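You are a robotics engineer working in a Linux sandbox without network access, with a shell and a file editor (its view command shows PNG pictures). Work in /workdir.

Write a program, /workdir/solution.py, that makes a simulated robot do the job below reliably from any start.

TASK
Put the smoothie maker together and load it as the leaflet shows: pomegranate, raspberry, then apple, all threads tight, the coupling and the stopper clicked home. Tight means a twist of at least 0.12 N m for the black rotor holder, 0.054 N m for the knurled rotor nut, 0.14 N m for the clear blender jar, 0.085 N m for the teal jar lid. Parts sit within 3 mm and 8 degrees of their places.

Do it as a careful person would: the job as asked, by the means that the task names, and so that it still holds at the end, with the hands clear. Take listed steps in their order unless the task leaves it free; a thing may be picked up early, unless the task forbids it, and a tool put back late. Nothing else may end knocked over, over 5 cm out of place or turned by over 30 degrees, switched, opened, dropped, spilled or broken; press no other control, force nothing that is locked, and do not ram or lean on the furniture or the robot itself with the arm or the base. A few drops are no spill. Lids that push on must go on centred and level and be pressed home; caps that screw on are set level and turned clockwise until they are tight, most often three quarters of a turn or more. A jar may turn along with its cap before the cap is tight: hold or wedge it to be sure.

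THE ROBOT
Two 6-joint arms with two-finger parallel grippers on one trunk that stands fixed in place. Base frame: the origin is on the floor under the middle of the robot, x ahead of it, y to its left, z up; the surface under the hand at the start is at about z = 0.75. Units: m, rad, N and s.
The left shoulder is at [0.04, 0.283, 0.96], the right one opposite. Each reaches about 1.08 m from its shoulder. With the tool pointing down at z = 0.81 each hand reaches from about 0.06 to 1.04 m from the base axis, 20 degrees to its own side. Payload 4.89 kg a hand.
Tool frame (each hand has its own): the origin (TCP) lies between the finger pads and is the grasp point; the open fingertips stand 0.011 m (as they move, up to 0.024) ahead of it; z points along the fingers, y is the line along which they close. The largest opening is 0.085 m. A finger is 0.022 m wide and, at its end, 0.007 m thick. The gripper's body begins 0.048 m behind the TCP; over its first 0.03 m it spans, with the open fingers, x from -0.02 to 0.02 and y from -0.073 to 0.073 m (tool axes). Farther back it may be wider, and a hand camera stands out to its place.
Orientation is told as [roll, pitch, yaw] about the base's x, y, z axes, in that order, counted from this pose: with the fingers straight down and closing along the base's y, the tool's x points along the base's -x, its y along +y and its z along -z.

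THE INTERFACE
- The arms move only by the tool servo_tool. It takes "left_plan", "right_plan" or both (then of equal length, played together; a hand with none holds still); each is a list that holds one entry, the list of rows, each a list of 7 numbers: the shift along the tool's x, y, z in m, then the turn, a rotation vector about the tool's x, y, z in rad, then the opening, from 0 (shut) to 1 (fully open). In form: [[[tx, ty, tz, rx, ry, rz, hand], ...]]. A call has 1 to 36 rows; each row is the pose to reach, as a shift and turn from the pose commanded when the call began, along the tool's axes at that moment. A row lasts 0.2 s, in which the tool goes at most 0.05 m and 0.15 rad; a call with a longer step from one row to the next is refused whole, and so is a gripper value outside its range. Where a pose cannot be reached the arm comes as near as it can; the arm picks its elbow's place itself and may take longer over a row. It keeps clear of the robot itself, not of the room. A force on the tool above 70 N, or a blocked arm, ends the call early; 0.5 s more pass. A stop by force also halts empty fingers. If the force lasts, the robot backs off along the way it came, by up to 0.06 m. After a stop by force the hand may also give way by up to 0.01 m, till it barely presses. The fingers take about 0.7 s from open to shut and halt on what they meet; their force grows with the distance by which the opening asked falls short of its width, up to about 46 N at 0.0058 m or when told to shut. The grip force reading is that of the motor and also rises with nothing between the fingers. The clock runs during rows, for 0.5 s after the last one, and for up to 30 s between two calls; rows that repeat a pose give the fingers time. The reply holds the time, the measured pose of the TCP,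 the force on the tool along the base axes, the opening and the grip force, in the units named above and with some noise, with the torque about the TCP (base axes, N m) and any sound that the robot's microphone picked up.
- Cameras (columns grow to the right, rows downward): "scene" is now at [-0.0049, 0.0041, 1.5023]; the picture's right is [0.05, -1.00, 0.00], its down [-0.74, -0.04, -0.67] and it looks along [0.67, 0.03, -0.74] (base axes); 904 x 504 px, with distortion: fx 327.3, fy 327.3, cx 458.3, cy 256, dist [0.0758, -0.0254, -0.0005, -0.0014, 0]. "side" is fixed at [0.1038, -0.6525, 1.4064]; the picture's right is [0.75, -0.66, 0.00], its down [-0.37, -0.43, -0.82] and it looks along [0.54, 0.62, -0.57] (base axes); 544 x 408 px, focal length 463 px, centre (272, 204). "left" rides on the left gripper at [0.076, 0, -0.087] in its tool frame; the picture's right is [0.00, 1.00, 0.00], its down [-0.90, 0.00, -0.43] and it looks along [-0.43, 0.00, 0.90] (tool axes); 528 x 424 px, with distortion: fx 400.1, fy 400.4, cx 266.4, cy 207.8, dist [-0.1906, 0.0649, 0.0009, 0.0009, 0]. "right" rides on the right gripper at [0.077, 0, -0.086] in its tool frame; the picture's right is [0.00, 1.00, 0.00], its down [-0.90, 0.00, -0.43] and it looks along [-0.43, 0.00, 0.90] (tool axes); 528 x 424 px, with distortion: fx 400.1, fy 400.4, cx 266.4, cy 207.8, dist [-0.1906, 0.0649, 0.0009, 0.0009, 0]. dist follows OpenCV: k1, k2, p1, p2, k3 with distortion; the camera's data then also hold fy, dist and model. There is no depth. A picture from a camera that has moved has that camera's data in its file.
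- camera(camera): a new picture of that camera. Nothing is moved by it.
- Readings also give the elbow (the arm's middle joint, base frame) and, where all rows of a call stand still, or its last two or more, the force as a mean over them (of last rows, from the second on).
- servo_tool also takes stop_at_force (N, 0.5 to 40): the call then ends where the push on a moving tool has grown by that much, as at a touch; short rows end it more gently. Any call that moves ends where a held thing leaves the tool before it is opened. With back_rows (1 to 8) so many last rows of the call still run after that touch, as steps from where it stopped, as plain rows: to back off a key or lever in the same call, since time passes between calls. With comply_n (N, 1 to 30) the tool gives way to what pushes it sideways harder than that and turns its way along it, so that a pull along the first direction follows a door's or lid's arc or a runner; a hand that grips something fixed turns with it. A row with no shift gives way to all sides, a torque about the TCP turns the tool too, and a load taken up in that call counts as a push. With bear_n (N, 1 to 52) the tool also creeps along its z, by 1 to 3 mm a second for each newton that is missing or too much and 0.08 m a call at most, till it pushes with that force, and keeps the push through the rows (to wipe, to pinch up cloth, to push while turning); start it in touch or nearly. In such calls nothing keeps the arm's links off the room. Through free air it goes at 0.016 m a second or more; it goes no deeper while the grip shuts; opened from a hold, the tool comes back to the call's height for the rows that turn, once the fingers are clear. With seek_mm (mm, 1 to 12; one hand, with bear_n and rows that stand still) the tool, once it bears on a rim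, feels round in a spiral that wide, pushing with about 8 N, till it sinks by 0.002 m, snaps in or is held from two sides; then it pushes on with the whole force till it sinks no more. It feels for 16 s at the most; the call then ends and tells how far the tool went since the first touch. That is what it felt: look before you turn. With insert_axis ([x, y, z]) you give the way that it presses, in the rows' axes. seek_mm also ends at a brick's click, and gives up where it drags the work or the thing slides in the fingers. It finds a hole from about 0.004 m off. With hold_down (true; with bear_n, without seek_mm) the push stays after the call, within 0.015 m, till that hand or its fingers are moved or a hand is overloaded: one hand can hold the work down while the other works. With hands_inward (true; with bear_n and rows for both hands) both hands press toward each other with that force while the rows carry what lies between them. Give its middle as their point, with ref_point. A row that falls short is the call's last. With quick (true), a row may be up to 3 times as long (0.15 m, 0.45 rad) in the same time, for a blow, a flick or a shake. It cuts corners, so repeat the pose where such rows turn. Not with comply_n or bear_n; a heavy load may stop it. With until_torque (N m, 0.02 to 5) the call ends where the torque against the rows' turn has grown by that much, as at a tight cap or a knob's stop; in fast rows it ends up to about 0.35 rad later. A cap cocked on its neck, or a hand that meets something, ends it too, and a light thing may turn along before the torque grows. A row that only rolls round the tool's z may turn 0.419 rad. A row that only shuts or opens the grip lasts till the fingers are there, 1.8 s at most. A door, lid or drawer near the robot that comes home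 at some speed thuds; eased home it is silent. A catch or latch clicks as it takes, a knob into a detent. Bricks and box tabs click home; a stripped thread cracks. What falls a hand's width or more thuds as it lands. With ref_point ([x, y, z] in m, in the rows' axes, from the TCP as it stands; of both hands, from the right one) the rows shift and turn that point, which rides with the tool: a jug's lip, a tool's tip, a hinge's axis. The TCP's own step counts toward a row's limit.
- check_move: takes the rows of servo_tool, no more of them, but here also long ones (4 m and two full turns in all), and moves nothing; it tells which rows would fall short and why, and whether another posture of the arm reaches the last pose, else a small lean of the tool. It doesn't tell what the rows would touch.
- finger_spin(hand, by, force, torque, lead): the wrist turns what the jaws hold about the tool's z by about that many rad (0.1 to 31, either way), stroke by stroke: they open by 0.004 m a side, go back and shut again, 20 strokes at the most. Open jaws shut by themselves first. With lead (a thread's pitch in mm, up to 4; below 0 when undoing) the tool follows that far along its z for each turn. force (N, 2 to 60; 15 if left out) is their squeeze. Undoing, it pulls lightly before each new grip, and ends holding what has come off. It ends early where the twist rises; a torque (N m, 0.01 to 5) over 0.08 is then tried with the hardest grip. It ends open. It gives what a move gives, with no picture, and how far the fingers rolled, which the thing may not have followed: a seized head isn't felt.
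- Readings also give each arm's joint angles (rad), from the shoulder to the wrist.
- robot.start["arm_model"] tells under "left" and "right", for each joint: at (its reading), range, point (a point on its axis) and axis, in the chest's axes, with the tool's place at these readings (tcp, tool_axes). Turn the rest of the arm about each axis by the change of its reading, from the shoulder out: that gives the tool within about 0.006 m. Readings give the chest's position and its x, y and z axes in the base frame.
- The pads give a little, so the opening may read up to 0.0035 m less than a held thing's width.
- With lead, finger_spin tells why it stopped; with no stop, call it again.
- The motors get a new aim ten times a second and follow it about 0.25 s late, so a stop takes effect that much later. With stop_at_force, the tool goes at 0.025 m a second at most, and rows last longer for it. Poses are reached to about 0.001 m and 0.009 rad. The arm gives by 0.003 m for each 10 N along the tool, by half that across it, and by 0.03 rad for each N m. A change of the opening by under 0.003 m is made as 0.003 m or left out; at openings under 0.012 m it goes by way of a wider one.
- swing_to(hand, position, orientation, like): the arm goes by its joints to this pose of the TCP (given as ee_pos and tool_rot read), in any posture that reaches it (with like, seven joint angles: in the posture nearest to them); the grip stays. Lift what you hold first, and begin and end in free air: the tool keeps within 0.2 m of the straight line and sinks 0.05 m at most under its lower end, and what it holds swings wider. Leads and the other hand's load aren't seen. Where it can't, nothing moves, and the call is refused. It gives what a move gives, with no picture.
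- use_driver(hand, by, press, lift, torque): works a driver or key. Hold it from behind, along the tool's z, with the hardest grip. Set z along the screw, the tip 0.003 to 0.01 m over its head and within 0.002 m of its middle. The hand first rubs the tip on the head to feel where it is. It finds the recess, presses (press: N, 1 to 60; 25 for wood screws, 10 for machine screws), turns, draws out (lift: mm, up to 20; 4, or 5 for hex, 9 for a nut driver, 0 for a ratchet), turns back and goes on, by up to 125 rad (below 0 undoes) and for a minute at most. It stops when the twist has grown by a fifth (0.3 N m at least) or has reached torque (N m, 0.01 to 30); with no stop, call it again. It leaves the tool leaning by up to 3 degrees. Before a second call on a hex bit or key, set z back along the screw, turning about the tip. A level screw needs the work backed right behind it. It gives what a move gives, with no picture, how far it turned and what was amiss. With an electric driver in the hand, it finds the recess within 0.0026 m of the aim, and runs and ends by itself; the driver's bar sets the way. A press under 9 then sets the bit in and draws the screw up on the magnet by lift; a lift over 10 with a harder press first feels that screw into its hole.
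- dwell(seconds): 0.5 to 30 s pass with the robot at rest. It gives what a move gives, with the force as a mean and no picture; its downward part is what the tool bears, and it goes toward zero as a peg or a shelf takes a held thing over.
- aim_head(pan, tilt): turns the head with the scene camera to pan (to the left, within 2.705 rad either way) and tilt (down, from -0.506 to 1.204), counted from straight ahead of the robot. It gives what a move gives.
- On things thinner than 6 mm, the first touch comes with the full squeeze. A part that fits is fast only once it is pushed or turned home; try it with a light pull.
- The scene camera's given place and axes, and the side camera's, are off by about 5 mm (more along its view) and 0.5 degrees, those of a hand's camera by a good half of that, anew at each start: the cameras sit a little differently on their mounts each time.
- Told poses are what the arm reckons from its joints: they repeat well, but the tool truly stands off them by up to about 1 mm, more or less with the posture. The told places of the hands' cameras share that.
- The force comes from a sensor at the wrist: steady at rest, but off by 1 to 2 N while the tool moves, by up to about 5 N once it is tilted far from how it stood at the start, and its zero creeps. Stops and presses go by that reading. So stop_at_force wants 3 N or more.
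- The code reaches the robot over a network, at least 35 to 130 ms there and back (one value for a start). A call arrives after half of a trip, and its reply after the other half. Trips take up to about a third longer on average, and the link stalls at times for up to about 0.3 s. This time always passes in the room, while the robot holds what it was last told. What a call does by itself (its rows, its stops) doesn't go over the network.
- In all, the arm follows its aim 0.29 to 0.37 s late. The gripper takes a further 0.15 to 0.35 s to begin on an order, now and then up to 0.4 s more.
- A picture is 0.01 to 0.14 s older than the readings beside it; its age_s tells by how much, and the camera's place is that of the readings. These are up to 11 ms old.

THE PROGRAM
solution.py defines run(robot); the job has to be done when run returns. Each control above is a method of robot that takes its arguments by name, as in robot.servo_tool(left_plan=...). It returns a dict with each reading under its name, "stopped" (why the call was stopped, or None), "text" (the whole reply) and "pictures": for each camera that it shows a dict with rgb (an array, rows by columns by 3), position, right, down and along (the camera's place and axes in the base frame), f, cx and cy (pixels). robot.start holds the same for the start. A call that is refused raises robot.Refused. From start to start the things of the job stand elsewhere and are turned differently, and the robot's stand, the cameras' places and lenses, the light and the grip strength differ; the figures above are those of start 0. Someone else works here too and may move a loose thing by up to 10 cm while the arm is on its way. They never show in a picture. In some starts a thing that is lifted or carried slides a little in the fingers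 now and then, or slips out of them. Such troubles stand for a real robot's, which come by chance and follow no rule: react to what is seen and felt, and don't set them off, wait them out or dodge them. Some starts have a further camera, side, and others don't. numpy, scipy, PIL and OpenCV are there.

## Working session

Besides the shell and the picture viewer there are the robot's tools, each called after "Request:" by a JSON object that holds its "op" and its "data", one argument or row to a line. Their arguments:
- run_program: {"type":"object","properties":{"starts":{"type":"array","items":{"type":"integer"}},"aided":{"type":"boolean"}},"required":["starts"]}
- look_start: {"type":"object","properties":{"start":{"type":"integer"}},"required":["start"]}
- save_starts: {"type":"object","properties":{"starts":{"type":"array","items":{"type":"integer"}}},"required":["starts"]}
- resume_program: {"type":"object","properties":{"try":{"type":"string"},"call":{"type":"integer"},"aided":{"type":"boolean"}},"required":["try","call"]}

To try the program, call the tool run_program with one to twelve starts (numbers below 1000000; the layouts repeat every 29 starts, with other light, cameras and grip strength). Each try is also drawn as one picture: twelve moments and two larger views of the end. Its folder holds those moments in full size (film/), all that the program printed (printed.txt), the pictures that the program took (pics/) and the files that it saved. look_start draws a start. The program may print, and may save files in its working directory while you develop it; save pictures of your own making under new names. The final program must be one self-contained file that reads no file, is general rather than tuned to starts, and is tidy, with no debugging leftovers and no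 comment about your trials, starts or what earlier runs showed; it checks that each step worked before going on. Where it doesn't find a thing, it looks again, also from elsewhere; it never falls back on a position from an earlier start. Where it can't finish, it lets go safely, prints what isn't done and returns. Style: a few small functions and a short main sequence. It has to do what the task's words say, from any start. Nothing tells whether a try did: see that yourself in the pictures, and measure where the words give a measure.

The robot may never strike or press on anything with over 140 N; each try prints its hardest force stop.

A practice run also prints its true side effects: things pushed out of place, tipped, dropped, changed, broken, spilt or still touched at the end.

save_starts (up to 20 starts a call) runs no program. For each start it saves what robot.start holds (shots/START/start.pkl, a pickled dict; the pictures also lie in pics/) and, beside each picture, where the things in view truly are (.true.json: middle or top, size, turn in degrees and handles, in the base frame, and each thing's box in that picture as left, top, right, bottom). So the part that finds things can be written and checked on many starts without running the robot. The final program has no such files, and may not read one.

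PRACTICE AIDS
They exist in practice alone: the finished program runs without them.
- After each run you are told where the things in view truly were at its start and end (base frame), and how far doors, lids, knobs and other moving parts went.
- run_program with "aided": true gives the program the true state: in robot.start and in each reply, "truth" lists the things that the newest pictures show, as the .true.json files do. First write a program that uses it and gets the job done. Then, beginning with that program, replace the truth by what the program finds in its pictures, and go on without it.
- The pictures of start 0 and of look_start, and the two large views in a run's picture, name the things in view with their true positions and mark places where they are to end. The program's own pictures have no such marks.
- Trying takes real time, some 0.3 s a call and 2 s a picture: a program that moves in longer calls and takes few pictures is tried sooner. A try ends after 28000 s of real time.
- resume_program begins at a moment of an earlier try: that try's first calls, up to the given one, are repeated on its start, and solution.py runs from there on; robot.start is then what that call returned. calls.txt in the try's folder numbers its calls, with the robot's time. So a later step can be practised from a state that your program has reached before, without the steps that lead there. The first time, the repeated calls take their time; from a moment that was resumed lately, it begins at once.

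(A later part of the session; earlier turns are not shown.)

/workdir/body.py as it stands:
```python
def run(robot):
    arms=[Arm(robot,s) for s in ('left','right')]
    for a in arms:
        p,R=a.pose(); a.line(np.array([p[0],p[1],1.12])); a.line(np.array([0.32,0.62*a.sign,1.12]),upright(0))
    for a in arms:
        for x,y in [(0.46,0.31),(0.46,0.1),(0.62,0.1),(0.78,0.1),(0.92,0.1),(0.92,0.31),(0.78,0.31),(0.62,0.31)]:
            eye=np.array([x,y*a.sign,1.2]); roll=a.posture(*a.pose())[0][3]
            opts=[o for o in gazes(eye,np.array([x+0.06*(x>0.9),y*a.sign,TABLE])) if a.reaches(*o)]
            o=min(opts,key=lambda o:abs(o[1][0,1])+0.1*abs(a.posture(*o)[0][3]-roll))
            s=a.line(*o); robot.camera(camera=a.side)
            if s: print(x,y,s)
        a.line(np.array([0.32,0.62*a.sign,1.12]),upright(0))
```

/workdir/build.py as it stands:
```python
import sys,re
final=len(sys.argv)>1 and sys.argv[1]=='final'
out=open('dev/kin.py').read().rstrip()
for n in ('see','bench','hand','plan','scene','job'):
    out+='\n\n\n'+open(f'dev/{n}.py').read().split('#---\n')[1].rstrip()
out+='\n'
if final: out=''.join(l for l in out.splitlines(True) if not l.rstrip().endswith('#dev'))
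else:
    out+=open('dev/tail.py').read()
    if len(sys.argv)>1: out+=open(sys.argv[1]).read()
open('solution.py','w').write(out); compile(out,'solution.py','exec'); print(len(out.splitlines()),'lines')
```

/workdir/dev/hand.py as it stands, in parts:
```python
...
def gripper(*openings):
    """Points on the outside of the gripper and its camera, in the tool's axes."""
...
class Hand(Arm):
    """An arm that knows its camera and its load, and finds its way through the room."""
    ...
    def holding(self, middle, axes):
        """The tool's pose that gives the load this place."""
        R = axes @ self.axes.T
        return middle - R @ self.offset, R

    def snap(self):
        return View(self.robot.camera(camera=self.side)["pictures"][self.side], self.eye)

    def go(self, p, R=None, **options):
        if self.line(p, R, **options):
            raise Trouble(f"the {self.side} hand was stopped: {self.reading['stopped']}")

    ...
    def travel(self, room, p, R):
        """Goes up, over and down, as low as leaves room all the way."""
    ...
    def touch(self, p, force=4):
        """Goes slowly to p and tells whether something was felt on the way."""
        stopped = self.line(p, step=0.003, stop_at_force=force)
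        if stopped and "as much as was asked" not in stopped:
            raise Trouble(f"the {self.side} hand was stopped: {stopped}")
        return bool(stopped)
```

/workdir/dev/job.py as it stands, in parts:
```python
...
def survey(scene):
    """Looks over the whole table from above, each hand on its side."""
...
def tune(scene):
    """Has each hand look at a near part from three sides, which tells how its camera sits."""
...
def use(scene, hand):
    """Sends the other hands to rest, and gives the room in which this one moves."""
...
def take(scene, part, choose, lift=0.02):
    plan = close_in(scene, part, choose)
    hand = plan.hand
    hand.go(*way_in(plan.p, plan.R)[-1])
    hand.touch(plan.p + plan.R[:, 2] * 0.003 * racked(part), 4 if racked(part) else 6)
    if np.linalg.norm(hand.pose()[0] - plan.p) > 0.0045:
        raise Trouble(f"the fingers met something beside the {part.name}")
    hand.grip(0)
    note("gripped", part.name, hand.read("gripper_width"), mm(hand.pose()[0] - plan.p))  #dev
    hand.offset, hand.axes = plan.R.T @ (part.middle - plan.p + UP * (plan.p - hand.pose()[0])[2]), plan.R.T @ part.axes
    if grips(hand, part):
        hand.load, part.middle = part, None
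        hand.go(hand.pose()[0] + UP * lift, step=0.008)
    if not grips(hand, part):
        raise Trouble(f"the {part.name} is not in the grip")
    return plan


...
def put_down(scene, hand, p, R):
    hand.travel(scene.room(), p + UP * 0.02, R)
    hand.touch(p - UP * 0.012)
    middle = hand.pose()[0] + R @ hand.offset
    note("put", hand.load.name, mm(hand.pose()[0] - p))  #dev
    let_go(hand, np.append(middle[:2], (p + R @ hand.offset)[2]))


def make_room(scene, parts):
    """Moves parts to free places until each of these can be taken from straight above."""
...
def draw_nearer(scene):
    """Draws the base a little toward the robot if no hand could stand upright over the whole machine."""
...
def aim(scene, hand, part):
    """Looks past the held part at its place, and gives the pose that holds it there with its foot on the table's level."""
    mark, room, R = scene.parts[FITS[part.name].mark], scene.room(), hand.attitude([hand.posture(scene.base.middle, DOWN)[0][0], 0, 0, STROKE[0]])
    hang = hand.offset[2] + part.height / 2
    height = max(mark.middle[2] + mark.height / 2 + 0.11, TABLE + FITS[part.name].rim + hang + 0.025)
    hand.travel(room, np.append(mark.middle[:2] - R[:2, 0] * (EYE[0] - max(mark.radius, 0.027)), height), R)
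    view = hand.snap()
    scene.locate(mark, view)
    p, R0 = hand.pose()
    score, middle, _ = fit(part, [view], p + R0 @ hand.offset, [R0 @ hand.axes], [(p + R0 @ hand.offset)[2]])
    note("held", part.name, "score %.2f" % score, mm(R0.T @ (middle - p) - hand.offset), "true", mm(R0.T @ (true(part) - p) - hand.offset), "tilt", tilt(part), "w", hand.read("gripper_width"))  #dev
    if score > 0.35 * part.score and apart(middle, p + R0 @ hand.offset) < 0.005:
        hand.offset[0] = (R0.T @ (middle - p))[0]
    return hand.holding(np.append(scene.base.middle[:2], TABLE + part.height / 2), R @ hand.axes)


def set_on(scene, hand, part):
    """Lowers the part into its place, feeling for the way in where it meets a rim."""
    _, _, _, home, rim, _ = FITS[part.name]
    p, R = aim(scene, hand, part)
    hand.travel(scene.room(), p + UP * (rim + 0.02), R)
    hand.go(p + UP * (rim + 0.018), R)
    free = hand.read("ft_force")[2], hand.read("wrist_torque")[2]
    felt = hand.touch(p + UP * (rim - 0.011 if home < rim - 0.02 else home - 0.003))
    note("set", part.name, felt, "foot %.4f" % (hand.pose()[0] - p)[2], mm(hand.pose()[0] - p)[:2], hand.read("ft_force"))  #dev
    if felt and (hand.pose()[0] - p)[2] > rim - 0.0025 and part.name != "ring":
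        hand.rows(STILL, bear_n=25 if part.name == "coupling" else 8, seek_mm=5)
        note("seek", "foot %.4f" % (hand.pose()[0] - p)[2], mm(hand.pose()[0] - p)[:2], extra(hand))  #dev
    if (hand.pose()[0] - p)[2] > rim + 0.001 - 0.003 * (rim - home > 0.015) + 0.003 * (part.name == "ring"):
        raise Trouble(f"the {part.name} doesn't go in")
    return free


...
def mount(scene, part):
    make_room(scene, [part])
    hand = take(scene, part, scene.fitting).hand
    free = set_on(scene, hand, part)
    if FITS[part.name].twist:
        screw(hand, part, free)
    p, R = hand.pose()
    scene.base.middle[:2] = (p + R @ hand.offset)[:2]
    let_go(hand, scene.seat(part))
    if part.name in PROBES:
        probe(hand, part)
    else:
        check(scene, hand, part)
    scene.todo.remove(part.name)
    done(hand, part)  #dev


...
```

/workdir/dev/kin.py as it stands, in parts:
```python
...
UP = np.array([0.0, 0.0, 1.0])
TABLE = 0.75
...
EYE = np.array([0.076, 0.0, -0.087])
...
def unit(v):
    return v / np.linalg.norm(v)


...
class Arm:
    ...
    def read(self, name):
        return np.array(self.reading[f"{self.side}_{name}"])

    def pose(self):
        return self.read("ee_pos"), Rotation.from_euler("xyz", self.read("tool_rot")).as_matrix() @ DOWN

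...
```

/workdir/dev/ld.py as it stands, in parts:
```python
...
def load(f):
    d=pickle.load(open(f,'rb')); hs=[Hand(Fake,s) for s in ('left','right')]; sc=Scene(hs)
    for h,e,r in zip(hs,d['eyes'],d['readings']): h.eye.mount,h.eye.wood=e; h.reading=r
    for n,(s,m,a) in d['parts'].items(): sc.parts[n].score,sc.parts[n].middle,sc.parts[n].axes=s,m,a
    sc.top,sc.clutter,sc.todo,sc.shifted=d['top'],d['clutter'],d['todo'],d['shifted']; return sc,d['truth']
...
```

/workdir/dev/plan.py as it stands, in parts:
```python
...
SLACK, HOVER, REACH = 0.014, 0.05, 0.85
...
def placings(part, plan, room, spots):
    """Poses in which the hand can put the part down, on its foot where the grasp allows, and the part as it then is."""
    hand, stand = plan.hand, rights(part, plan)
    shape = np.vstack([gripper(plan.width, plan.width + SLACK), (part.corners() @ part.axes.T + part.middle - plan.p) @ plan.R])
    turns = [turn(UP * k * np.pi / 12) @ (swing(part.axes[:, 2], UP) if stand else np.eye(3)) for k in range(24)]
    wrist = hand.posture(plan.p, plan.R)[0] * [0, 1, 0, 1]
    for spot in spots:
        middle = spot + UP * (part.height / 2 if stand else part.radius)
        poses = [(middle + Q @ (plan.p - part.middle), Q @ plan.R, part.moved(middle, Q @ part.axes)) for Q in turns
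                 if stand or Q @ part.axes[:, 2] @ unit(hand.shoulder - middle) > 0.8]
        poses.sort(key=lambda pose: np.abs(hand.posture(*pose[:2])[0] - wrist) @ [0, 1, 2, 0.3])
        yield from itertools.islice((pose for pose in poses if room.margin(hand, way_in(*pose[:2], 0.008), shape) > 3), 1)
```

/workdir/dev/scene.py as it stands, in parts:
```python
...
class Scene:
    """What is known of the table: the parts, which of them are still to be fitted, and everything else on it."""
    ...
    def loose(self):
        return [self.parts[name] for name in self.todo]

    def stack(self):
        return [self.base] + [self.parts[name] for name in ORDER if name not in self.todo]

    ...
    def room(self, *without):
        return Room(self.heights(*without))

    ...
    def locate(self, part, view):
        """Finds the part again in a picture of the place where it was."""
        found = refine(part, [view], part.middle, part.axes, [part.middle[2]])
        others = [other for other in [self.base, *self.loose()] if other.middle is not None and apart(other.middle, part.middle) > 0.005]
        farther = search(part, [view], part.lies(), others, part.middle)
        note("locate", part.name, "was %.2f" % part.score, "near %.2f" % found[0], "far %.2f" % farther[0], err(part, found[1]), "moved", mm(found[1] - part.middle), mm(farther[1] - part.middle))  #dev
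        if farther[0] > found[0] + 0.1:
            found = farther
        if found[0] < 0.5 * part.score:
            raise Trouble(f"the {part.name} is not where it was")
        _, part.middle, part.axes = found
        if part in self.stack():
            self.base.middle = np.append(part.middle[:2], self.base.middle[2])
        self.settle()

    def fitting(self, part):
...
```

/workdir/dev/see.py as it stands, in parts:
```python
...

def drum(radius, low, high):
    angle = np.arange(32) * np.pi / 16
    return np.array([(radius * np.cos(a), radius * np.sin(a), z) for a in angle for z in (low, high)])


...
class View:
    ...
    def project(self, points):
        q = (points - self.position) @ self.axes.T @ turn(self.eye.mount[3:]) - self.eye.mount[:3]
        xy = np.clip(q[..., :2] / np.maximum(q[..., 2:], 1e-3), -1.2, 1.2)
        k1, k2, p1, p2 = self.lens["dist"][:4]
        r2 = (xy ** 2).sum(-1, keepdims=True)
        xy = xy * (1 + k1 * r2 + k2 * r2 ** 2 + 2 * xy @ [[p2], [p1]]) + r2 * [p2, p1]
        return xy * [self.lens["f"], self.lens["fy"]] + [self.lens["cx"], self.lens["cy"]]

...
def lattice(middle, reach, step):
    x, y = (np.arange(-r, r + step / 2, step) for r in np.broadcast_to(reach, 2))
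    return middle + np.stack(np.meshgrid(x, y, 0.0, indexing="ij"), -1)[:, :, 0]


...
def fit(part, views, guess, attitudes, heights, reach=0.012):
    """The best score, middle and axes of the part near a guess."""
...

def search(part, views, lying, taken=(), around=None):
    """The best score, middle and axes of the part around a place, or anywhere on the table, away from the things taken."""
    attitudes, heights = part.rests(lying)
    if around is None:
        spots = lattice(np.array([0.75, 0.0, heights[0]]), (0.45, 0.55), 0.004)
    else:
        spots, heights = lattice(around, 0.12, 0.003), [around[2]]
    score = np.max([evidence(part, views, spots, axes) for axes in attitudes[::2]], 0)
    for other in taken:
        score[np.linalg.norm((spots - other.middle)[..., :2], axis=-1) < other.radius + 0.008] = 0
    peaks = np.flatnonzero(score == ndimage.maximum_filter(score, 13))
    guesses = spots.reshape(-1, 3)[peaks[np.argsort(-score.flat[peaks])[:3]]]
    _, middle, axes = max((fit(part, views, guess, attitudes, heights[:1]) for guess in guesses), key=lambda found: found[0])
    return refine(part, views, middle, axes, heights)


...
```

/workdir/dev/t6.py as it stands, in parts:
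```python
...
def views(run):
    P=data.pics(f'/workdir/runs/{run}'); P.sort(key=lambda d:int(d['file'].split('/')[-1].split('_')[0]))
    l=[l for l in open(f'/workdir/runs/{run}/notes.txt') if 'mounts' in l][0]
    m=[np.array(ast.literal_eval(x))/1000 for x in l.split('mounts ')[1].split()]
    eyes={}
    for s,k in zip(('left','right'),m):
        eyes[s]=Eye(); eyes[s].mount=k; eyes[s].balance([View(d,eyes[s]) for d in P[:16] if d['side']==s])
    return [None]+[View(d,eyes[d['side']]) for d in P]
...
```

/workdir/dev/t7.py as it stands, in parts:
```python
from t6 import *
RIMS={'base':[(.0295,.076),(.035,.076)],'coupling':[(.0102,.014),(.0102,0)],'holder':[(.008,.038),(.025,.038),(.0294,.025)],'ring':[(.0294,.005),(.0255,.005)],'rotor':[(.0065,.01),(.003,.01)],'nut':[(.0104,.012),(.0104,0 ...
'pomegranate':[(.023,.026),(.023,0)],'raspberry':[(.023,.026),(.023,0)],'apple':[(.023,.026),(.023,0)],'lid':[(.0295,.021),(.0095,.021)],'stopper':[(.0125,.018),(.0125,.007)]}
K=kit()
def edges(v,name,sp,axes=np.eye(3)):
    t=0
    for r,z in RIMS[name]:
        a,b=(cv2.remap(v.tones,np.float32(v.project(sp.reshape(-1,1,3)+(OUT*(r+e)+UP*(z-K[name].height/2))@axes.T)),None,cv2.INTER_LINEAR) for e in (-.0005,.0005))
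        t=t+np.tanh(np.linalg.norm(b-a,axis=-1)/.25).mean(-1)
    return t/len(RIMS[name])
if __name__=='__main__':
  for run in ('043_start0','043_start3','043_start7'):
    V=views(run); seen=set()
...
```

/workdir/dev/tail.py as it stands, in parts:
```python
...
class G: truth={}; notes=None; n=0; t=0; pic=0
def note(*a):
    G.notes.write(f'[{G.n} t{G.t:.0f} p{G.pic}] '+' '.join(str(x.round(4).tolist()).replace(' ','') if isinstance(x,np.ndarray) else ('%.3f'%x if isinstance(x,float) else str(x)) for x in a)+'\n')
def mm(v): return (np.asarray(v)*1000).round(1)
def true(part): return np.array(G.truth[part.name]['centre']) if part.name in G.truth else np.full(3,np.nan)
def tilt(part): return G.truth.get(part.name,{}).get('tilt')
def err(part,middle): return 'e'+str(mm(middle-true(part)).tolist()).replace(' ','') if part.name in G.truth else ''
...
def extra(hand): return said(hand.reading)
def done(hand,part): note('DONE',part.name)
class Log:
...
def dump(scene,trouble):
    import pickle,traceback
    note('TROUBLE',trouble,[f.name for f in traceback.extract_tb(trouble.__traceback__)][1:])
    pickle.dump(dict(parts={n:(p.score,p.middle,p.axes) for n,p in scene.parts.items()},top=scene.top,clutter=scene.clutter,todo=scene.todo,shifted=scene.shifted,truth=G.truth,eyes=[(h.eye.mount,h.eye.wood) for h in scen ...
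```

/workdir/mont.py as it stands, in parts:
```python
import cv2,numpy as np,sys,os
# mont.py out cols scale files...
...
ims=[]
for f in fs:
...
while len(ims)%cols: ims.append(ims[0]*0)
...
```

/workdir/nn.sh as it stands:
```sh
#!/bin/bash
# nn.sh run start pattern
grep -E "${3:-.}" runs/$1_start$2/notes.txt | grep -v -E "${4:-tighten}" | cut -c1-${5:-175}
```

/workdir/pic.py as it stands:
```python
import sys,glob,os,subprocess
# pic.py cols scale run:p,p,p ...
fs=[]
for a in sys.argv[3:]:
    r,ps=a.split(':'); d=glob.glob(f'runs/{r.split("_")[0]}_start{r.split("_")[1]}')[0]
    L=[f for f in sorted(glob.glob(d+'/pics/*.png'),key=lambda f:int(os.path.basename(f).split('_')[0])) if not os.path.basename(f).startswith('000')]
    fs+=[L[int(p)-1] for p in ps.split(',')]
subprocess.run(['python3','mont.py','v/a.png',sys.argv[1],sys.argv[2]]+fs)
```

```bash
cd /workdir; cat dev/x1.py | cut -c1-200; sed -n 1,12p runs/043_start0/calls.txt | cut -c1-150; cat runs/043_start0/printed.txt | cut -c1-200 | head; cat > dev/t8.py <<'E'
from t7 import *
from kin import Arm
import json
for run,ps in (('043_start0',(31,34,37)),('043_start3',(33,36,39))):
    V=views(run)
    for p,name,tips,w in zip(ps,('coupling','holder','ring'),(.005,.014,.0015),(.0204,.0588,.006)):
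        v=V[p]; ax=v.axes
        y=ax[0]; x=-0.9*ax[1]-0.43*ax[2]; x=unit(x*[1,1,0]); R=np.c_[x,np.cross(-UP,x),-UP]
        tcp=v.position-R@(EYE if v.lens['side']=='left' else np.array([.077,0,-.086]))
        ft=np.interp(w,[0.02, 0.03, 0.046, 0.059],[0.0241, 0.0236, 0.0217, 0.019])
        c=tcp+R@np.array([0,-.0264*(name=='ring'),ft+tips-K[name].height/2])
        sp=lattice(c,.012,.0004); s=edges(v,name,sp); b=sp.reshape(-1,3)[s.argmax()]
        far=np.linalg.norm(sp.reshape(-1,3)-b,axis=1)>.003
        print(run,name,((b-c)@R*1000).round(1),s.max().round(2),s[far].max().round(2))
E
cd dev; python3 t8.py
```

```text
def run(robot):
    robot=Log(robot); K=kit(); part=K['ring']; board=K['board']; rotor=K['rotor']
    for t in robot.start['truth']:
        for k,n in KEY.items():
            if n in t['name']: G.truth[k]=t
    c=true(part); h=Hand(robot,'left' if c[1]>0 else 'right'); rng=np.random.default_rng(int(c[0]*1000))
    def to(p,R): h.line(np.array(p),R,step=0.02); h.line(np.array(p),R,step=0.01)
    def boss():
        b=G.truth['board']; y=np.radians(b['yaw']+90); return np.array(b['centre'])*[1,1,0]+turn(UP*y)@rel+UP*0.768
    def att(yaw): return min((upright(yaw+k*np.pi) for k in (0,1)),key=lambda R:abs(h.roll(c,R)))
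    to([*c[:2],0.92],upright(0)); h.snap(); c=true(part)
    b=G.truth['board']; rel=turn(-UP*np.radians(b['yaw']+90))@((c-b['centre'])*[1,1,0])
    for k,(rho,pitch,w0,w) in enumerate(EXP):
        az=np.pi+rng.uniform(-0.7,0.7); d=np.array([np.cos(az),np.sin(az),0]); R0=att(az+np.pi/2); R=turn(np.cross(UP,d)*rho)@turn(d*pitch)@R0
        e=np.append(rng.normal(0,0.001,2),0); b0=boss(); r0=true(rotor)
        Q=np.append(c[:2],0.770-w0/2*np.sin(rho))+d*(0.0261 if pitch else 0.0247)+e; p=Q-R[:,2]*0.0241+R[:,0]*np.sign(R[2,0])*0.010*(pitch>0)
        h.grip(w0); to(p+UP*0.04,R); to(p+UP*0.012,R); f=h.touch(p-UP*0.003,3); dz=h.pose()[0][2]-p[2]
        h.grip(w); w1=h.read('gripper_width'); dz1=h.pose()[0][2]-p[2]; F=h.read('ft_force')[2]; h.snap(); ti=tilt(part)
        st=h.line(p+UP*0.025,step=0.005); to(p+UP*0.04,R); h.snap(); t=true(part)
        print(rho,pitch,w0,w,'e',(e@d*1000).round(1),f,mm(dz),mm(dz1),'F',F,'w',w1,'tilt',ti,'|',h.read('gripper_width'),'stop' if st else '','in hand',mm(R.T@(t-h.pose()[0])),tilt(part),'board',mm(bo
        if t[2]>0.785:
            off=t-h.pose()[0]; to(boss()-off+UP*0.02,R); h.touch(boss()-off+UP*0.002,3)
        h.grip(0.016); to(h.pose()[0]+UP*0.06,R); h.snap(); t=true(part)
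        if t[2]>0.7692 or tilt(part)>2:
            print('   fix',mm(t-boss()),tilt(part)); d=unit((t-boss())*[1,1,0]); R=att(np.arctan2(d[1],d[0])+np.pi/2); h.grip(0.02); q=t+d*0.0264
            to([*q[:2],0.815],R); h.touch(np.array([*q[:2],t[2]+0.018]),3); h.line(h.pose()[0]+UP*0.0007); h.grip(0); to([*q[:2],0.83],R); h.snap()
            off=true(part)-h.pose()[0]
            if true(part)[2]>0.79: to(boss()-off+UP*0.012,R); h.touch(boss()-off+UP*0.001,3)
            h.grip(0.014); to([*c[:2],0.86],R); h.snap()
        c=true(part)
        if apart(c,boss())>0.006 or c[2]>0.7695 or tilt(part)>2: print('reset failed',mm(c-boss()),tilt(part)); break
EXP=[(0.44,0.25,0.016,0),(0.35,0.4,0.016,0),(0.44,0,0.016,0),(0.44,0.25,0.016,0.006)]*3
1 1.2 s servo_tool
2 5.7 s servo_tool
3 6.9 s servo_tool
4 11.4 s servo_tool
5 16.0 s servo_tool
6 16.0 s camera
7 18.2 s servo_tool
8 18.3 s camera
9 20.1 s servo_tool
10 20.1 s camera
11 26.9 s servo_tool
12 27.9 s servo_tool
Trouble: the ring is not home
Trouble: no way to take the ring
Trouble: no way to take the rotor
Not done: ring, rotor, nut, jar, pomegranate, raspberry, apple, lid, stopper
043_start0 coupling [ 1.7 -1.6  0. ] 0.65 0.59
043_start0 holder [ 1.2 -0.3  0. ] 0.62 0.45
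043_start0 ring [1.5 1.3 0. ] 0.83 0.64
043_start3 coupling [-1.  -1.3  0. ] 0.68 0.57
043_start3 holder [-0.6 -0.5  0. ] 0.63 0.44
043_start3 ring [10.7  1.1  0. ] 0.56 0.56
```

```bash
cd /workdir; python3 - <<'E'
import re
def sub(f,a,b,n=1):
    s=open(f).read(); assert s.count(a)>=1,(f,a); open(f,'w').write(s.replace(a,b) if n==0 else s.replace(a,b,n))
sub('dev/see.py','''def search(part''','''def trace(part, view, guess):
    """The middle near a guess at which the part's round edges lie best on the edges in the picture."""
    spots, outward, score = lattice(guess, 0.01, 0.0004).reshape(-1, 1, 3), drum(1, 0, 0)[::2], 0
    for radius, z in RIMS[part.name]:
        circles = (spots + outward * (radius + gap) + UP * (z - part.height / 2) for gap in (-0.0005, 0.0005))
        inner, outer = (cv2.remap(view.tones, np.float32(view.project(circle)), None, cv2.INTER_LINEAR) for circle in circles)
        score += np.tanh(np.linalg.norm(outer - inner, axis=-1) / 0.25).mean(-1)
    note("trace", part.name, "%.2f" % (score.max() / len(RIMS[part.name])), mm(spots[score.argmax(), 0] - guess), err(part, spots[score.argmax(), 0]))  #dev
    return spots[score.argmax(), 0]


def search(part''')
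sub('dev/see.py','''

def drum(''','''# Radius and height of the round edges by which a fitted part shows where the machine's axis is.
RIMS = {"holder": [(0.008, 0.038), (0.025, 0.038), (0.0294, 0.025)], "ring": [(0.0294, 0.005), (0.025, 0.0135), (0.008, 0.0135)],
        "jar": [(0.0294, 0.122), (0.0255, 0.122)], "lid": [(0.0295, 0.021), (0.0095, 0.021)]}


def drum(''')
sub('dev/scene.py','''        if part in self.stack():
''','''        if part in self.stack():
            if part.name in RIMS:
                part.middle = trace(part, view, part.middle)
''')
sub('dev/plan.py','''        poses.sort(key''','''        poses = [(p + UP * max(TABLE + 0.001 - (tips @ R[2] + p[2]).min(), 0), R, after) for p, R, after in poses]
        poses.sort(key''')
sub('dev/plan.py','''    shape = np.vstack([gripper(plan.width, plan.width + SLACK), (part''','''    tips = gripper(plan.width, plan.width + SLACK)
    shape = np.vstack([tips, (part''')
s=open('dev/job.py').read()
a=s.index('    p, R0 = hand.pose()\n    score, middle, _ = fit(part, [view], p + R0'); b=s.index('    return hand.holding(np.append(scene.base.middle')
s=s[:a]+s[b:]
s=s.replace('''    view = hand.snap()
    scene.locate(mark, view)
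''','''    scene.locate(mark, hand.snap())
''')
s=s.replace('''    hand.go(p + UP * (rim + 0.018), R)
''','''    hand.go(p + UP * (rim + 0.018), R)
    hand.snap(); held(hand, "held")  #dev
''')
s=s.replace('''        hand.load, part.middle = part, None
''','''        hand.load, part.middle = part, None
        hand.snap(); held(hand, "ref")  #dev
''')
s=s.replace('''    hand.travel(scene.room(), p + UP * 0.02, R)
    hand.touch(p - UP * 0.012)
''','''    hand.travel(scene.room(), p + UP * 0.02, R)
    hand.snap(); held(hand, "held")  #dev
    hand.touch(p - UP * 0.012)
''')
s=s.replace('done(hand, part)','done(scene, part)')
a=s.index('def run(robot)')
s=s[:a]+'''def work(scene):
    survey(scene)
    tune(scene)
    draw_nearer(scene)
    make_room(scene, scene.loose())
    done(scene, None)  #dev


def run(robot):
    robot = Log(robot)  #dev
    scene = Scene([Hand(robot, side) for side in ("left", "right")])
    try:
        restore(scene) or work(scene)
        while scene.todo:
            mount(scene, scene.loose()[0])
        use(scene, None)
    except (Trouble, robot.Refused) as trouble:
        print("Trouble:", trouble)
        dump(scene, trouble)  #dev
    print("Not done: " + ", ".join(scene.todo) if scene.todo else "The smoothie maker is put together and loaded.")
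'''
open('dev/job.py','w').write(s)
s=open('dev/tail.py').read()
s=s.replace("def done(hand,part): note('DONE',part.name)","""def done(scene,part): note('DONE',part and part.name); save(scene)
def held(hand,tag):
    p,R=hand.pose(); note(tag,hand.load.name,'true',mm(R.T@(true(hand.load)-p)-hand.offset),'tilt',tilt(hand.load),'w',hand.read('gripper_width'))
STATE=None
def restore(scene):
    import pickle,zlib,base64
    if not STATE: return False
    d=pickle.loads(zlib.decompress(base64.b64decode(STATE))); G.n,G.pic,G.truth=d['n'],0,d['truth']
    for h,e,o in zip(scene.hands,d['eyes'],d['openings']): (h.eye.mount,h.eye.wood),h.opening=e,o
    for n,(s,m,a) in d['parts'].items(): scene.parts[n].score,scene.parts[n].middle,scene.parts[n].axes=s,m,a
    scene.top,scene.clutter,scene.todo,scene.shifted=d['top'],d['clutter'],d['todo'],d['shifted']
    for h in scene.hands: h.reading=h.robot.dwell(seconds=0.5)
    return True""")
s=s.replace("""    import pickle,traceback
    note('TROUBLE',trouble,[f.name for f in traceback.extract_tb(trouble.__traceback__)][1:])
    pickle.dump(dict(""","""    import traceback
    note('TROUBLE',trouble,[f.name for f in traceback.extract_tb(trouble.__traceback__)][1:]); save(scene)
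def save(scene):
    import pickle
    pickle.dump(dict(n=G.n,openings=[h.opening for h in scene.hands],""")
open('dev/tail.py','w').write(s)
s=open('build.py').read()
s=s.replace("    if len(sys.argv)>1: out+=open(sys.argv[1]).read()","""    for a in sys.argv[1:]:
        if a.endswith('.pkl'):
            import zlib,base64
            out+='STATE=%r\\n'%base64.b64encode(zlib.compress(open(a,'rb').read(),9)).decode()
        else: out+=open(a).read()""")
open('build.py','w').write(s)
E
python3 build.py
```

```text
1071 lines
```

Request:
{"op": "run_program", "data": {
  "starts": [0,3,7,10],
  "aided": true
}}

```text
start 0: the program ran to its end; ended at 478 s after 242 calls; force stops 0; side effects: none; picture: runs/044_start0/film.png
truly, at the start (base frame, m): white motor base middle [0.796, -0.031, 0.788], turned -14.0 degrees; pink sealing ring middle [0.774, 0.115, 0.768], turned -65.0 degrees; steel rotor middle [0.856, 0.154, 0.771], turned -65.0 degrees; frozen pomegranate puck middle [0.573, -0.286, 0.763], turned -83.0 degrees; frozen raspberry puck middle [0.577, -0.194, 0.763], turned 115.0 degrees; frozen apple puck middle [0.758, -0.325, 0.763], turned -37.0 degrees; orange drive coupling middle [0.603, 0.046, 0.757], turned 169.0 degrees; black rotor holder middle [0.567, -0.056, 0.777], turned -66.0 degrees; knurled rotor nut middle [0.7, -0.033, 0.756], turned 110.0 degrees; clear blender jar middle [0.545, 0.149, 0.779], turned -173.0 degrees; teal jar lid middle [0.661, 0.112, 0.76], turned 171.0 degrees; white stopper middle [0.65, 0.036, 0.759], turned -17.0 degrees; long white plate middle [0.75, -0.23, 0.753], turned -90.0 degrees; red bottle cap middle [0.63, -0.395, 0.758], turned -90.0 degrees; pink bottle cap middle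 [0.695, -0.395, 0.758], turned -90.0 degrees; pomegranate shot bottle middle [0.77, -0.395, 0.79], turned -90.0 degrees
truly, at the end (base frame, m): white motor base middle [0.796, -0.031, 0.788], turned -14.0 degrees; pink sealing ring middle [0.795, -0.031, 0.85], turned 21.0 degrees; steel rotor middle [0.66, -0.101, 0.755], turned -80.0 degrees; frozen pomegranate puck middle [0.573, -0.286, 0.763], turned -83.0 degrees; frozen raspberry puck middle [0.577, -0.194, 0.763], turned 115.0 degrees; frozen apple puck middle [0.758, -0.325, 0.763], turned -37.0 degrees; orange drive coupling middle [0.796, -0.031, 0.823], turned -160.0 degrees; black rotor holder middle [0.796, -0.031, 0.844], turned 176.0 degrees; knurled rotor nut middle [0.7, -0.033, 0.756], turned 110.0 degrees; clear blender jar middle [0.461, 0.14, 0.811], turned 169.0 degrees; teal jar lid middle [0.661, 0.112, 0.76], turned 171.0 degrees; white stopper middle [0.65, 0.036, 0.759], turned -17.0 degrees; small drying board middle [0.813, 0.133, 0.76], turned -64.0 degrees; long white plate middle [0.75, -0.23, 0.753], turned -90.0 degrees; smoothie maker leaflet middle [0.995, -0.22, 0.883], turned -91.0 degrees; pomegranate shot bottle middle [0.77, -0.395, 0.79], turned -90.0 degrees
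Trouble: the ring is not home
Not done: ring, rotor, nut, jar, pomegranate, raspberry, apple, lid, stopper

start 3: the program ran to its end; ended at 489 s after 240 calls; force stops 0; side effects: none; picture: runs/044_start3/film.png
truly, at the start (base frame, m): white motor base middle [0.767, -0.001, 0.788], turned -91.0 degrees; pink sealing ring middle [0.815, 0.223, 0.768], turned -99.0 degrees; steel rotor middle [0.905, 0.21, 0.771], turned -99.0 degrees; frozen pomegranate puck middle [0.903, -0.233, 0.763], turned 11.0 degrees; frozen raspberry puck middle [0.599, -0.038, 0.763], turned -103.0 degrees; frozen apple puck middle [0.754, -0.153, 0.77], turned -109.0 degrees; orange drive coupling middle [0.735, 0.198, 0.757], turned -37.0 degrees; black rotor holder middle [0.527, 0.159, 0.777], turned -57.0 degrees; knurled rotor nut middle [0.857, 0.135, 0.756], turned 39.0 degrees; clear blender jar middle [0.907, 0.035, 0.779], turned -94.0 degrees; teal jar lid middle [0.643, 0.104, 0.76], turned -128.0 degrees; white stopper middle [0.767, 0.12, 0.759], turned 159.0 degrees; red bottle cap middle [0.68, -0.295, 0.758], turned -90.0 degrees; pink bottle cap middle [0.68, -0.365, 0.758], turned -90.0 degrees; pink bottle cap middle [0.745, -0.295, 0.758], turned -90.0 degrees; small drying board middle [0.857, 0.217, 0.76], turned -99.0 degrees
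truly, at the end (base frame, m): white motor base middle [0.767, -0.001, 0.788], turned -91.0 degrees; pink sealing ring middle [0.768, 0.0, 0.843], turned 3.0 degrees; steel rotor middle [0.903, 0.21, 0.771], turned -99.0 degrees; frozen pomegranate puck middle [0.903, -0.233, 0.763], turned 11.0 degrees; frozen raspberry puck middle [0.599, -0.038, 0.763], turned -103.0 degrees; frozen apple puck middle [0.62, -0.221, 0.763], turned -108.0 degrees; orange drive coupling middle [0.767, -0.001, 0.823], turned 75.0 degrees; black rotor holder middle [0.767, -0.001, 0.844], turned 176.0 degrees; knurled rotor nut middle [0.857, 0.135, 0.756], turned 39.0 degrees; clear blender jar middle [0.6, 0.24, 0.811], turned 147.0 degrees; teal jar lid middle [0.643, 0.104, 0.76], turned -128.0 degrees; white stopper middle [0.767, 0.12, 0.759], turned 159.0 degrees; long white plate middle [0.8, -0.13, 0.753], turned -90.0 degrees; small drying board middle [0.857, 0.217, 0.76], turned -99.0 degrees; smoothie maker leaflet middle [1.065, -0.096, 0.883], turned -91.0 degrees; pomegranate shot bottle middle [0.82, -0.295, 0.79], turned -90.0 degrees
Trouble: the ring is not home
Not done: ring, rotor, nut, jar, pomegranate, raspberry, apple, lid, stopper

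start 7: the program ran to its end; ended at 694 s after 366 calls; force stops 0; side effects: mb nut is still touched; picture: runs/044_start7/film.png
truly, at the start (base frame, m): white motor base middle [0.706, 0.107, 0.788], turned 164.0 degrees; pink sealing ring middle [0.93, 0.229, 0.768], turned -100.0 degrees; steel rotor middle [1.02, 0.214, 0.771], turned -100.0 degrees; frozen pomegranate puck middle [0.934, -0.265, 0.763], turned -99.0 degrees; frozen raspberry puck middle [0.962, -0.051, 0.763], turned -126.0 degrees; frozen apple puck middle [0.777, -0.053, 0.763], turned 75.0 degrees; orange drive coupling middle [0.742, 0.013, 0.757], turned -179.0 degrees; black rotor holder middle [0.927, 0.08, 0.777], turned -103.0 degrees; knurled rotor nut middle [0.677, -0.134, 0.756], turned -158.0 degrees; clear blender jar middle [0.817, 0.279, 0.779], turned 156.0 degrees; teal jar lid middle [0.673, -0.039, 0.76], turned -14.0 degrees; white stopper middle [0.863, -0.103, 0.759], turned 69.0 degrees; red bottle cap middle [0.78, -0.345, 0.758], turned -90.0 degrees; pink bottle cap middle [0.78, -0.415, 0.758], turned -90.0 degrees; pink bottle cap middle [0.845, -0.345, 0.758], turned -90.0 degrees; yellow bottle cap middle [0.845, -0.415, 0.758], turned -90.0 degrees
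truly, at the end (base frame, m): white motor base middle [0.66, 0.111, 0.788], turned 127.0 degrees; pink sealing ring middle [0.66, 0.111, 0.843], turned -50.0 degrees; steel rotor middle [0.66, 0.112, 0.859], turned 20.0 degrees; frozen pomegranate puck middle [0.934, -0.265, 0.763], turned -99.0 degrees; frozen raspberry puck middle [0.702, -0.219, 0.763], turned -172.0 degrees; frozen apple puck middle [0.777, -0.053, 0.763], turned 75.0 degrees; orange drive coupling middle [0.66, 0.111, 0.823], turned -106.0 degrees; black rotor holder middle [0.66, 0.111, 0.844], turned 121.0 degrees; knurled rotor nut middle [0.66, 0.111, 0.875], turned 130.0 degrees; clear blender jar middle [0.78, 0.239, 0.811], turned -96.0 degrees; teal jar lid middle [0.673, -0.039, 0.76], turned -14.0 degrees; white stopper middle [0.863, -0.103, 0.759], turned 69.0 degrees; small drying board middle [0.971, 0.221, 0.76], turned -99.0 degrees; long white plate middle [0.9, -0.18, 0.753], turned -90.0 degrees
Trouble: the thread of the nut doesn't take
Not done: nut, jar, pomegranate, raspberry, apple, lid, stopper

start 10: the program ran to its end; ended at 671 s after 325 calls; force stops 0; side effects: mb nut is still touched; picture: runs/044_start10/film.png
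truly, at the start (base frame, m): white motor base middle [0.69, -0.096, 0.788], turned 85.0 degrees; pink sealing ring middle [0.725, 0.152, 0.768], turned -80.0 degrees; steel rotor middle [0.814, 0.169, 0.771], turned -80.0 degrees; frozen pomegranate puck middle [0.863, -0.117, 0.763], turned 121.0 degrees; frozen raspberry puck middle [0.551, -0.027, 0.763], turned -135.0 degrees; frozen apple puck middle [0.51, -0.165, 0.763], turned 28.0 degrees; orange drive coupling middle [0.594, 0.192, 0.757], turned 88.0 degrees; black rotor holder middle [0.826, 0.002, 0.777], turned 14.0 degrees; knurled rotor nut middle [0.575, 0.141, 0.756], turned 90.0 degrees; clear blender jar middle [0.94, 0.134, 0.779], turned -62.0 degrees; teal jar lid middle [0.68, 0.017, 0.76], turned -83.0 degrees; white stopper middle [0.584, -0.257, 0.759], turned -13.0 degrees; pomegranate shot bottle middle [0.77, -0.395, 0.79], turned -90.0 degrees; pink bottle cap middle [0.695, -0.395, 0.758], turned -90.0 degrees; red bottle cap middle [0.63, -0.395, 0.758], turned -90.0 degrees; apple shot bottle middle [0.77, -0.465, 0.79], turned -90.0 degrees
truly, at the end (base frame, m): white motor base middle [0.691, -0.096, 0.788], turned 85.0 degrees; pink sealing ring middle [0.69, -0.097, 0.843], turned -28.0 degrees; steel rotor middle [0.691, -0.096, 0.859], turned -15.0 degrees; frozen pomegranate puck middle [0.559, -0.34, 0.763], turned 91.0 degrees; frozen raspberry puck middle [0.551, -0.027, 0.763], turned -135.0 degrees; frozen apple puck middle [0.51, -0.165, 0.763], turned 28.0 degrees; orange drive coupling middle [0.691, -0.096, 0.823], turned 140.0 degrees; black rotor holder middle [0.691, -0.096, 0.844], turned -125.0 degrees; knurled rotor nut middle [0.691, -0.096, 0.875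], turned -142.0 degrees; clear blender jar middle [0.46, -0.06, 0.811], turned -69.0 degrees; teal jar lid middle [0.68, 0.017, 0.76], turned -83.0 degrees; white stopper middle [0.584, -0.257, 0.759], turned -13.0 degrees; long white plate middle [0.75, -0.23, 0.753], turned -90.0 degrees; small drying board middle [0.768, 0.16, 0.76], turned -79.0 degrees; pomegranate shot bottle middle [0.77, -0.395, 0.79], turned -90.0 degrees; pink bottle cap middle [0.695, -0.395, 0.758], turned -90.0 degrees
Trouble: the thread of the nut doesn't take
Not done: nut, jar, pomegranate, raspberry, apple, lid, stopper
```

```bash
cd /workdir; for s in 0 3 7 10; do echo == $s; ./nn.sh 044 $s 'trace|held|set |seek|probe|check|pull|stroke|TROUBLE|locate (base|coup|hold|ring)|tighten' 'xxx' 150 | grep -v tighten | sed -n '/DONE None/,$p;/held/p;/trace/,$p' | uniq | grep -v '>>' ; done
```

```text
== 0
[82 t202 p26] held ring true [3.7,-1.0,-2.0] tilt 9 w 0.0036
[103 t236 p30] held rotor true [0.3,-0.1,-0.3] tilt 0 w 0.0264
[133 t291 p36] held jar true [0.7,0.2,-0.8] tilt 0 w 0.0588
[159 t337 p41] held coupling true [0.1,0.1,-0.4] tilt 1 w 0.0173
[190 t391 p46] held holder true [0.1,0.7,0.0] tilt 0 w 0.0583
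[230 t460 p50] trace holder 0.82 [5.6,-2.4,0.0] e[-1.5,-0.7,-0.5]
[234 t464 p51] held ring true [0.4,0.8,-0.9] tilt 1 w 0.006
[235 t467 p51] set ring True foot 0.1028 [0.4,-0.3] [0.4,0.2,1.8]
[241 t477 p51] probe ring 0.0090 0.0083 [-1.0,-0.3,7.6] 
[242 t478 p51] TROUBLE the ring is not home ['mount', 'probe']
== 3
[81 t202 p26] held ring true [-4.2,-2.5,-5.0] tilt 14 w 0.0036
[103 t245 p30] held apple true [0.2,0.4,0.2] tilt 0 w 0.0464
[133 t302 p36] held jar true [0.9,-0.3,-0.8] tilt 0 w 0.0587
[160 t354 p41] held coupling true [0.4,-0.5,-0.1] tilt 1 w 0.0169
[191 t408 p46] held holder true [0.5,-0.3,-0.7] tilt 0 w 0.0587
[228 t471 p50] trace holder 0.87 [-1.2,0.8,0.0] e[-0.5,-0.3,-0.5]
[232 t475 p51] held ring true [0.4,0.1,-0.2] tilt 3 w 0.0061
[233 t477 p51] set ring True foot 0.1039 [-0.4,-0.2] [0.6,-0.5,0.2]
[239 t488 p51] probe ring 0.0116 0.0087 [1.8,-0.6,2.9] 
[240 t489 p51] TROUBLE the ring is not home ['mount', 'probe']
== 7
[82 t197 p26] held holder true [1.2,0.1,-0.9] tilt 1 w 0.0587
[103 t230 p30] held ring true [-4.5,-2.0,-1.9] tilt 7 w 0.004
[124 t261 p34] held rotor true [1.3,0.8,0.2] tilt 0 w 0.0285
[147 t308 p38] held raspberry true [-1.5,0.4,0.9] tilt 1 w 0.046
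[171 t360 p42] held jar true [-0.0,-0.8,0.1] tilt 0 w 0.0587
[198 t405 p47] held coupling true [-1.0,0.4,-0.1] tilt 1 w 0.0173
[232 t472 p52] held holder true [0.3,-0.0,-0.1] tilt 0 w 0.0587
[274 t542 p56] trace holder 0.89 [-1.2,0.8,0.0] e[0.2,1.1,-0.5]
[278 t546 p57] held ring true [-0.0,0.2,0.4] tilt 0 w 0.006
[279 t548 p57] set ring True foot 0.1027 [0.3,0.0] [0.0,0.6,0.5]
[285 t559 p57] probe ring 0.0056 -0.0004 [-0.8,1.1,7.3] 
[304 t587 p61] locate ring was 0.43 near 0.30 far 0.29 e[-0.1,0.4,0.0] moved [-0.6,0.3,0.0] [-0.6,0.3,0.0]
[304 t587 p61] trace ring 0.97 [0.4,-0.4,0.0] e[0.3,0.0,0.0]
[308 t590 p62] held rotor true [-0.1,0.0,0.3] tilt 0 w 0.0265
[309 t593 p62] set rotor True foot 0.1199 [-0.2,0.6] [0.0,0.2,-0.5]
[310 t601 p62] seek foot 0.1041 [0.6,-1.2] ['the left tool went since the first touch: [0.0004, -0.0014, 0.0]', 'stopped in row 4 (left hand): it sank
[317 t609 p63] check rotor 0.61 [0.0,0.9,0.0] e[-0.2,0.0,0.0] 0
[338 t649 p67] locate ring was 0.43 near 0.32 far 0.31 e[-0.1,-1.3,0.0] moved [-0.9,-0.3,0.0] [-0.9,-0.3,0.0]
[338 t649 p67] trace ring 0.87 [0.0,-0.4,0.0] e[-0.1,-1.7,0.0]
[342 t652 p68] held nut true [-1.7,0.1,-0.4] tilt 1 w 0.0208
[343 t654 p68] set nut True foot 0.1210 [0.2,-0.4] [1.0,1.2,0.2]
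[344 t662 p68] seek foot 0.1182 [-0.9,-1.7] ['the right tool went since the first touch: [-0.001, -0.0011, -0.0028]', 'stopped in row 4 (right hand): 
[365 t693 p68] stroke nut [0.6584,0.1101,0.8949] -0.130 [-3.4,1.5,4.7] [-0.18,0.17,0.01]
[366 t694 p68] pull -1.400 [0.0,0.0,0.0]
[366 t694 p68] TROUBLE the thread of the nut doesn't take ['mount', 'screw']
== 10
[82 t200 p26] held ring true [-3.5,-2.1,-4.7] tilt 14 w 0.0036
[105 t249 p30] held pomegranate true [1.1,0.3,-0.3] tilt 1 w 0.0455
[129 t300 p34] held jar true [0.3,0.5,0.6] tilt 90 w 0.0587
[152 t349 p38] held jar true [0.9,0.3,1.5] tilt 0 w 0.0584
[180 t401 p43] held coupling true [-0.5,0.3,-0.0] tilt 0 w 0.0165
[214 t470 p48] held holder true [2.5,0.4,0.2] tilt 1 w 0.0587
[258 t554 p52] trace holder 0.87 [-1.2,1.2,0.0] e[0.6,-1.8,-0.5]
[262 t558 p53] held ring true [-0.8,-0.0,-0.0] tilt 1 w 0.0059
[263 t560 p53] set ring True foot 0.1028 [0.1,-0.1] [0.2,0.2,1.3]
[269 t572 p53] probe ring -0.0013 -0.0015 [-1.1,0.3,8.0] 
[288 t602 p57] locate ring was 0.49 near 0.32 far 0.32 e[0.5,-1.9,0.0] moved [-0.3,0.0,0.0] [-0.3,0.0,0.0]
[288 t602 p57] trace ring 0.95 [0.0,-0.4,0.0] e[0.5,-2.3,0.0]
[292 t605 p58] held rotor true [-1.0,0.1,0.2] tilt 0 w 0.0261
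[293 t608 p58] set rotor True foot 0.1210 [0.2,-0.2] [-0.2,-1.1,1.3]
[294 t612 p58] seek foot 0.1041 [-1.3,0.8] ['the left tool went since the first touch: [-0.0013, 0.0011, -0.017]', 'stopped in row 4 (left hand): it s
[301 t621 p59] check rotor 0.47 [0.3,-0.6,0.0] e[0.2,-0.6,0.0] 0
[317 t645 p63] locate ring was 0.49 near 0.35 far 0.35 e[0.4,-1.9,0.0] moved [1.2,-0.3,0.0] [1.2,-0.3,0.0]
[317 t645 p63] trace ring 0.84 [-0.4,-0.0,0.0] e[0.0,-1.9,0.0]
[321 t649 p64] held nut true [-1.1,0.6,-0.7] tilt 0 w 0.0208
[322 t652 p64] set nut True foot 0.1188 [0.4,-0.6] [-0.2,-0.3,0.9]
[324 t670 p64] stroke nut [0.6918,-0.0965,0.8958] -2.300 [2.1,1.4,5.8] [0.32,0.05,0.01]
[325 t671 p64] pull -0.800 [0.0,-0.1,0.1]
[325 t671 p64] TROUBLE the thread of the nut doesn't take ['mount', 'screw']
```

```bash
cd /workdir; for s in 0 7 10; do echo == $s; grep tighten runs/044_start$s/notes.txt | awk '{printf "%s@%s ", $5,$6}'; echo; done; ./nn.sh 044 7 'locate|hover|stroke|pull' xxx 150 | tail -22; grep -n "^34[4-9]" runs/044_start7/log.txt | cut -c1-330
```

```text
== 0
-0.130@-0.244 0.100@-0.256 0.140@-0.284 0.130@-0.305 0.140@-0.330 0.170@-0.354 0.180@-0.378 0.180@-0.408 0.180@-0.429 0.210@-0.457 0.210@-0.476 0.200@-0.508 0.210@-0.527 0.290@-0.552 
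== 7
-0.110@-0.460 0.110@-0.480 0.110@-0.504 0.120@-0.527 0.130@-0.549 0.140@-0.574 0.160@-0.602 0.180@-0.624 0.180@-0.651 0.190@-0.673 0.210@-0.696 0.200@-0.727 0.210@-0.746 0.200@-0.778 0.190@-0.797 0.580@-0.816 -0.010@0.365 0.010@0.340 0.010@0.314 0.000@0.290 0.010@0.264 0.020@0.238 0.010@0.211 0.010@0.192 0.010@0.164 0.010@0.138 0.000@0.113 0.010@0.092 0.010@0.065 0.010@0.041 0.000@0.015 0.010@-0.013 0.020@-0.038 0.000@-0.064 0.020@-0.083 0.000@-0.108 
== 10
-0.120@-0.577 0.130@-0.590 0.140@-0.613 0.140@-0.638 0.150@-0.661 0.160@-0.685 0.180@-0.712 0.200@-0.734 0.220@-0.764 0.230@-0.785 0.220@-0.815 0.220@-0.836 0.210@-0.860 0.510@-0.880 
[115 t247 p32] hover rotor left m 4 tilt 0.460 score 0.62 [-0.3,0.3,0.0] e[0.1,1.7,0.0]
[134 t288 p35] locate raspberry was 0.69 near 0.91 far 0.91 e[-0.1,-1.1,0.0] moved [-0.6,-0.3,0.0] [-0.6,-0.3,0.0]
[138 t295 p36] hover raspberry right m 4 tilt 0.330 score 0.76 [-0.6,-0.6,0.0] e[-0.7,-1.7,0.0]
[158 t335 p39] locate jar was 0.59 near 0.12 far 0.69 e[27.5,-0.3,-0.6] moved [-26.2,-28.0,0.0] [-52.8,-27.7,0.0]
[162 t342 p40] hover jar left m 4 tilt 0.580 score 0.47 [1.5,-0.3,0.0] e[2.4,-0.3,-0.6]
[181 t384 p43] locate coupling was 0.64 near 0.84 far 0.84 e[0.2,-1.1,0.0] moved [0.0,-0.9,0.0] [0.0,-0.9,0.0]
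[185 t389 p44] hover coupling right m 4 tilt 0.000 score 0.78 [-0.3,0.3,0.0] e[-0.1,-0.8,0.0]
[194 t402 p46] locate base was 0.72 near 0.48 far 0.72 e[15.9,5.1,0.0] moved [-28.0,9.4,0.0] [-44.7,4.6,0.0]
[215 t451 p48] locate holder was 0.60 near 0.64 far 0.64 e[0.5,1.1,0.5] moved [-1.2,-0.0,0.0] [-1.2,0.0,0.0]
[219 t455 p49] hover holder left m 4 tilt 0.000 score 0.75 [1.2,0.6,0.0] e[1.7,1.7,0.5]
[228 t469 p51] locate coupling was 0.64 near 0.87 far 0.87 e[1.0,1.0,0.0] moved [0.0,0.3,0.0] [0.0,0.3,0.0]
[261 t524 p53] locate ring was 0.43 near 0.55 far 0.55 e[0.4,1.1,0.5] moved [0.3,3.9,0.0] [0.3,3.9,0.0]
[265 t529 p54] hover ring left m 4 tilt 0.000 score 0.55 [0.0,0.0,0.0] e[0.4,1.1,0.5]
[274 t542 p56] locate holder was 0.60 near 0.61 far 0.62 e[1.4,0.3,-0.5] moved [1.2,0.0,0.0] [1.2,0.0,0.0]
[291 t568 p58] locate rotor was 0.37 near 0.56 far 0.56 e[-0.2,0.8,0.0] moved [-1.8,-0.4,0.0] [-1.7,-0.5,0.0]
[295 t573 p59] hover rotor left m 4 tilt 0.000 score 0.55 [1.2,0.3,0.0] e[1.0,1.1,0.0]
[304 t587 p61] locate ring was 0.43 near 0.30 far 0.29 e[-0.1,0.4,0.0] moved [-0.6,0.3,0.0] [-0.6,0.3,0.0]
[325 t631 p64] locate nut was 0.54 near 0.80 far 0.80 e[0.8,-1.2,0.0] moved [0.0,0.0,0.0] [0.0,0.0,0.0]
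[329 t636 p65] hover nut right m 4 tilt 0.000 score 0.30 [-0.6,0.9,0.0] e[0.2,-0.3,0.0]
[338 t649 p67] locate ring was 0.43 near 0.32 far 0.31 e[-0.1,-1.3,0.0] moved [-0.9,-0.3,0.0] [-0.9,-0.3,0.0]
[365 t693 p68] stroke nut [0.6584,0.1101,0.8949] -0.130 [-3.4,1.5,4.7] [-0.18,0.17,0.01]
[366 t694 p68] pull -1.400 [0.0,0.0,0.0]
344:344 servo_ bear_n=8 seek_mm=5 t662.5 n4 g0 R [0.661,0.1106,0.8951] [-0.005,0.003,-3.128] F[1.8,5.3,0.1] T[-0.35,0.12,-0.03] w0.0208 ['the right tool went since the first touch: [-0.001, -0.0011, -0.0028]', 'stopped in row 4 (right hand): it sank and bears again, or is held from two sides; the commanded pose is now the measur
345:345 servo_ bear_n=6 until_torque=0.042 t675.5 n36 g0 R [0.6586,0.1095,0.8949] [0.002,-0.005,0.92] F[-1.2,0.2,-0.1] T[-0.09,-0.04,-0.01] w0.0208 ['stopped in row 33 (right hand): the torque grew by the amount asked; the commanded pose is now the measured one']
346:346 servo_ bear_n=6 t676.3 n1 g0 R [0.6586,0.1096,0.8948] [0.002,-0.005,0.895] F[-3.7,-1.1,3.4] T[-0.15,0.11,0.01] w0.0208 
347:347 servo_ bear_n=6 t677.2 n1 g0 R [0.6586,0.1096,0.8948] [0.002,-0.005,0.869] F[-4.2,-1.4,5.9] T[-0.16,0.08,0.01] w0.0208 
348:348 servo_ bear_n=6 t678.1 n1 g0 R [0.6586,0.1096,0.8948] [0.002,-0.005,0.845] F[-3.7,-1.8,5.4] T[-0.1,0.15,0.0] w0.0208 
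349:349 servo_ bear_n=6 t678.9 n1 g0 R [0.6585,0.1097,0.8948] [0.002,-0.005,0.819] F[-3.8,-2.4,5.6] T[-0.04,0.16,0.01] w0.0208 
```

```bash
cd /workdir; grep -l -i "crack" runs/*/log.txt runs/*/printed.txt 2>/dev/null | head; grep -n -i "nut" body.py | head -20 | cut -c1-220; python3 pic.py 4 0.75 044_0:49,50,51,26 044_3:49,50,51,26
```

```text
(no output)
```

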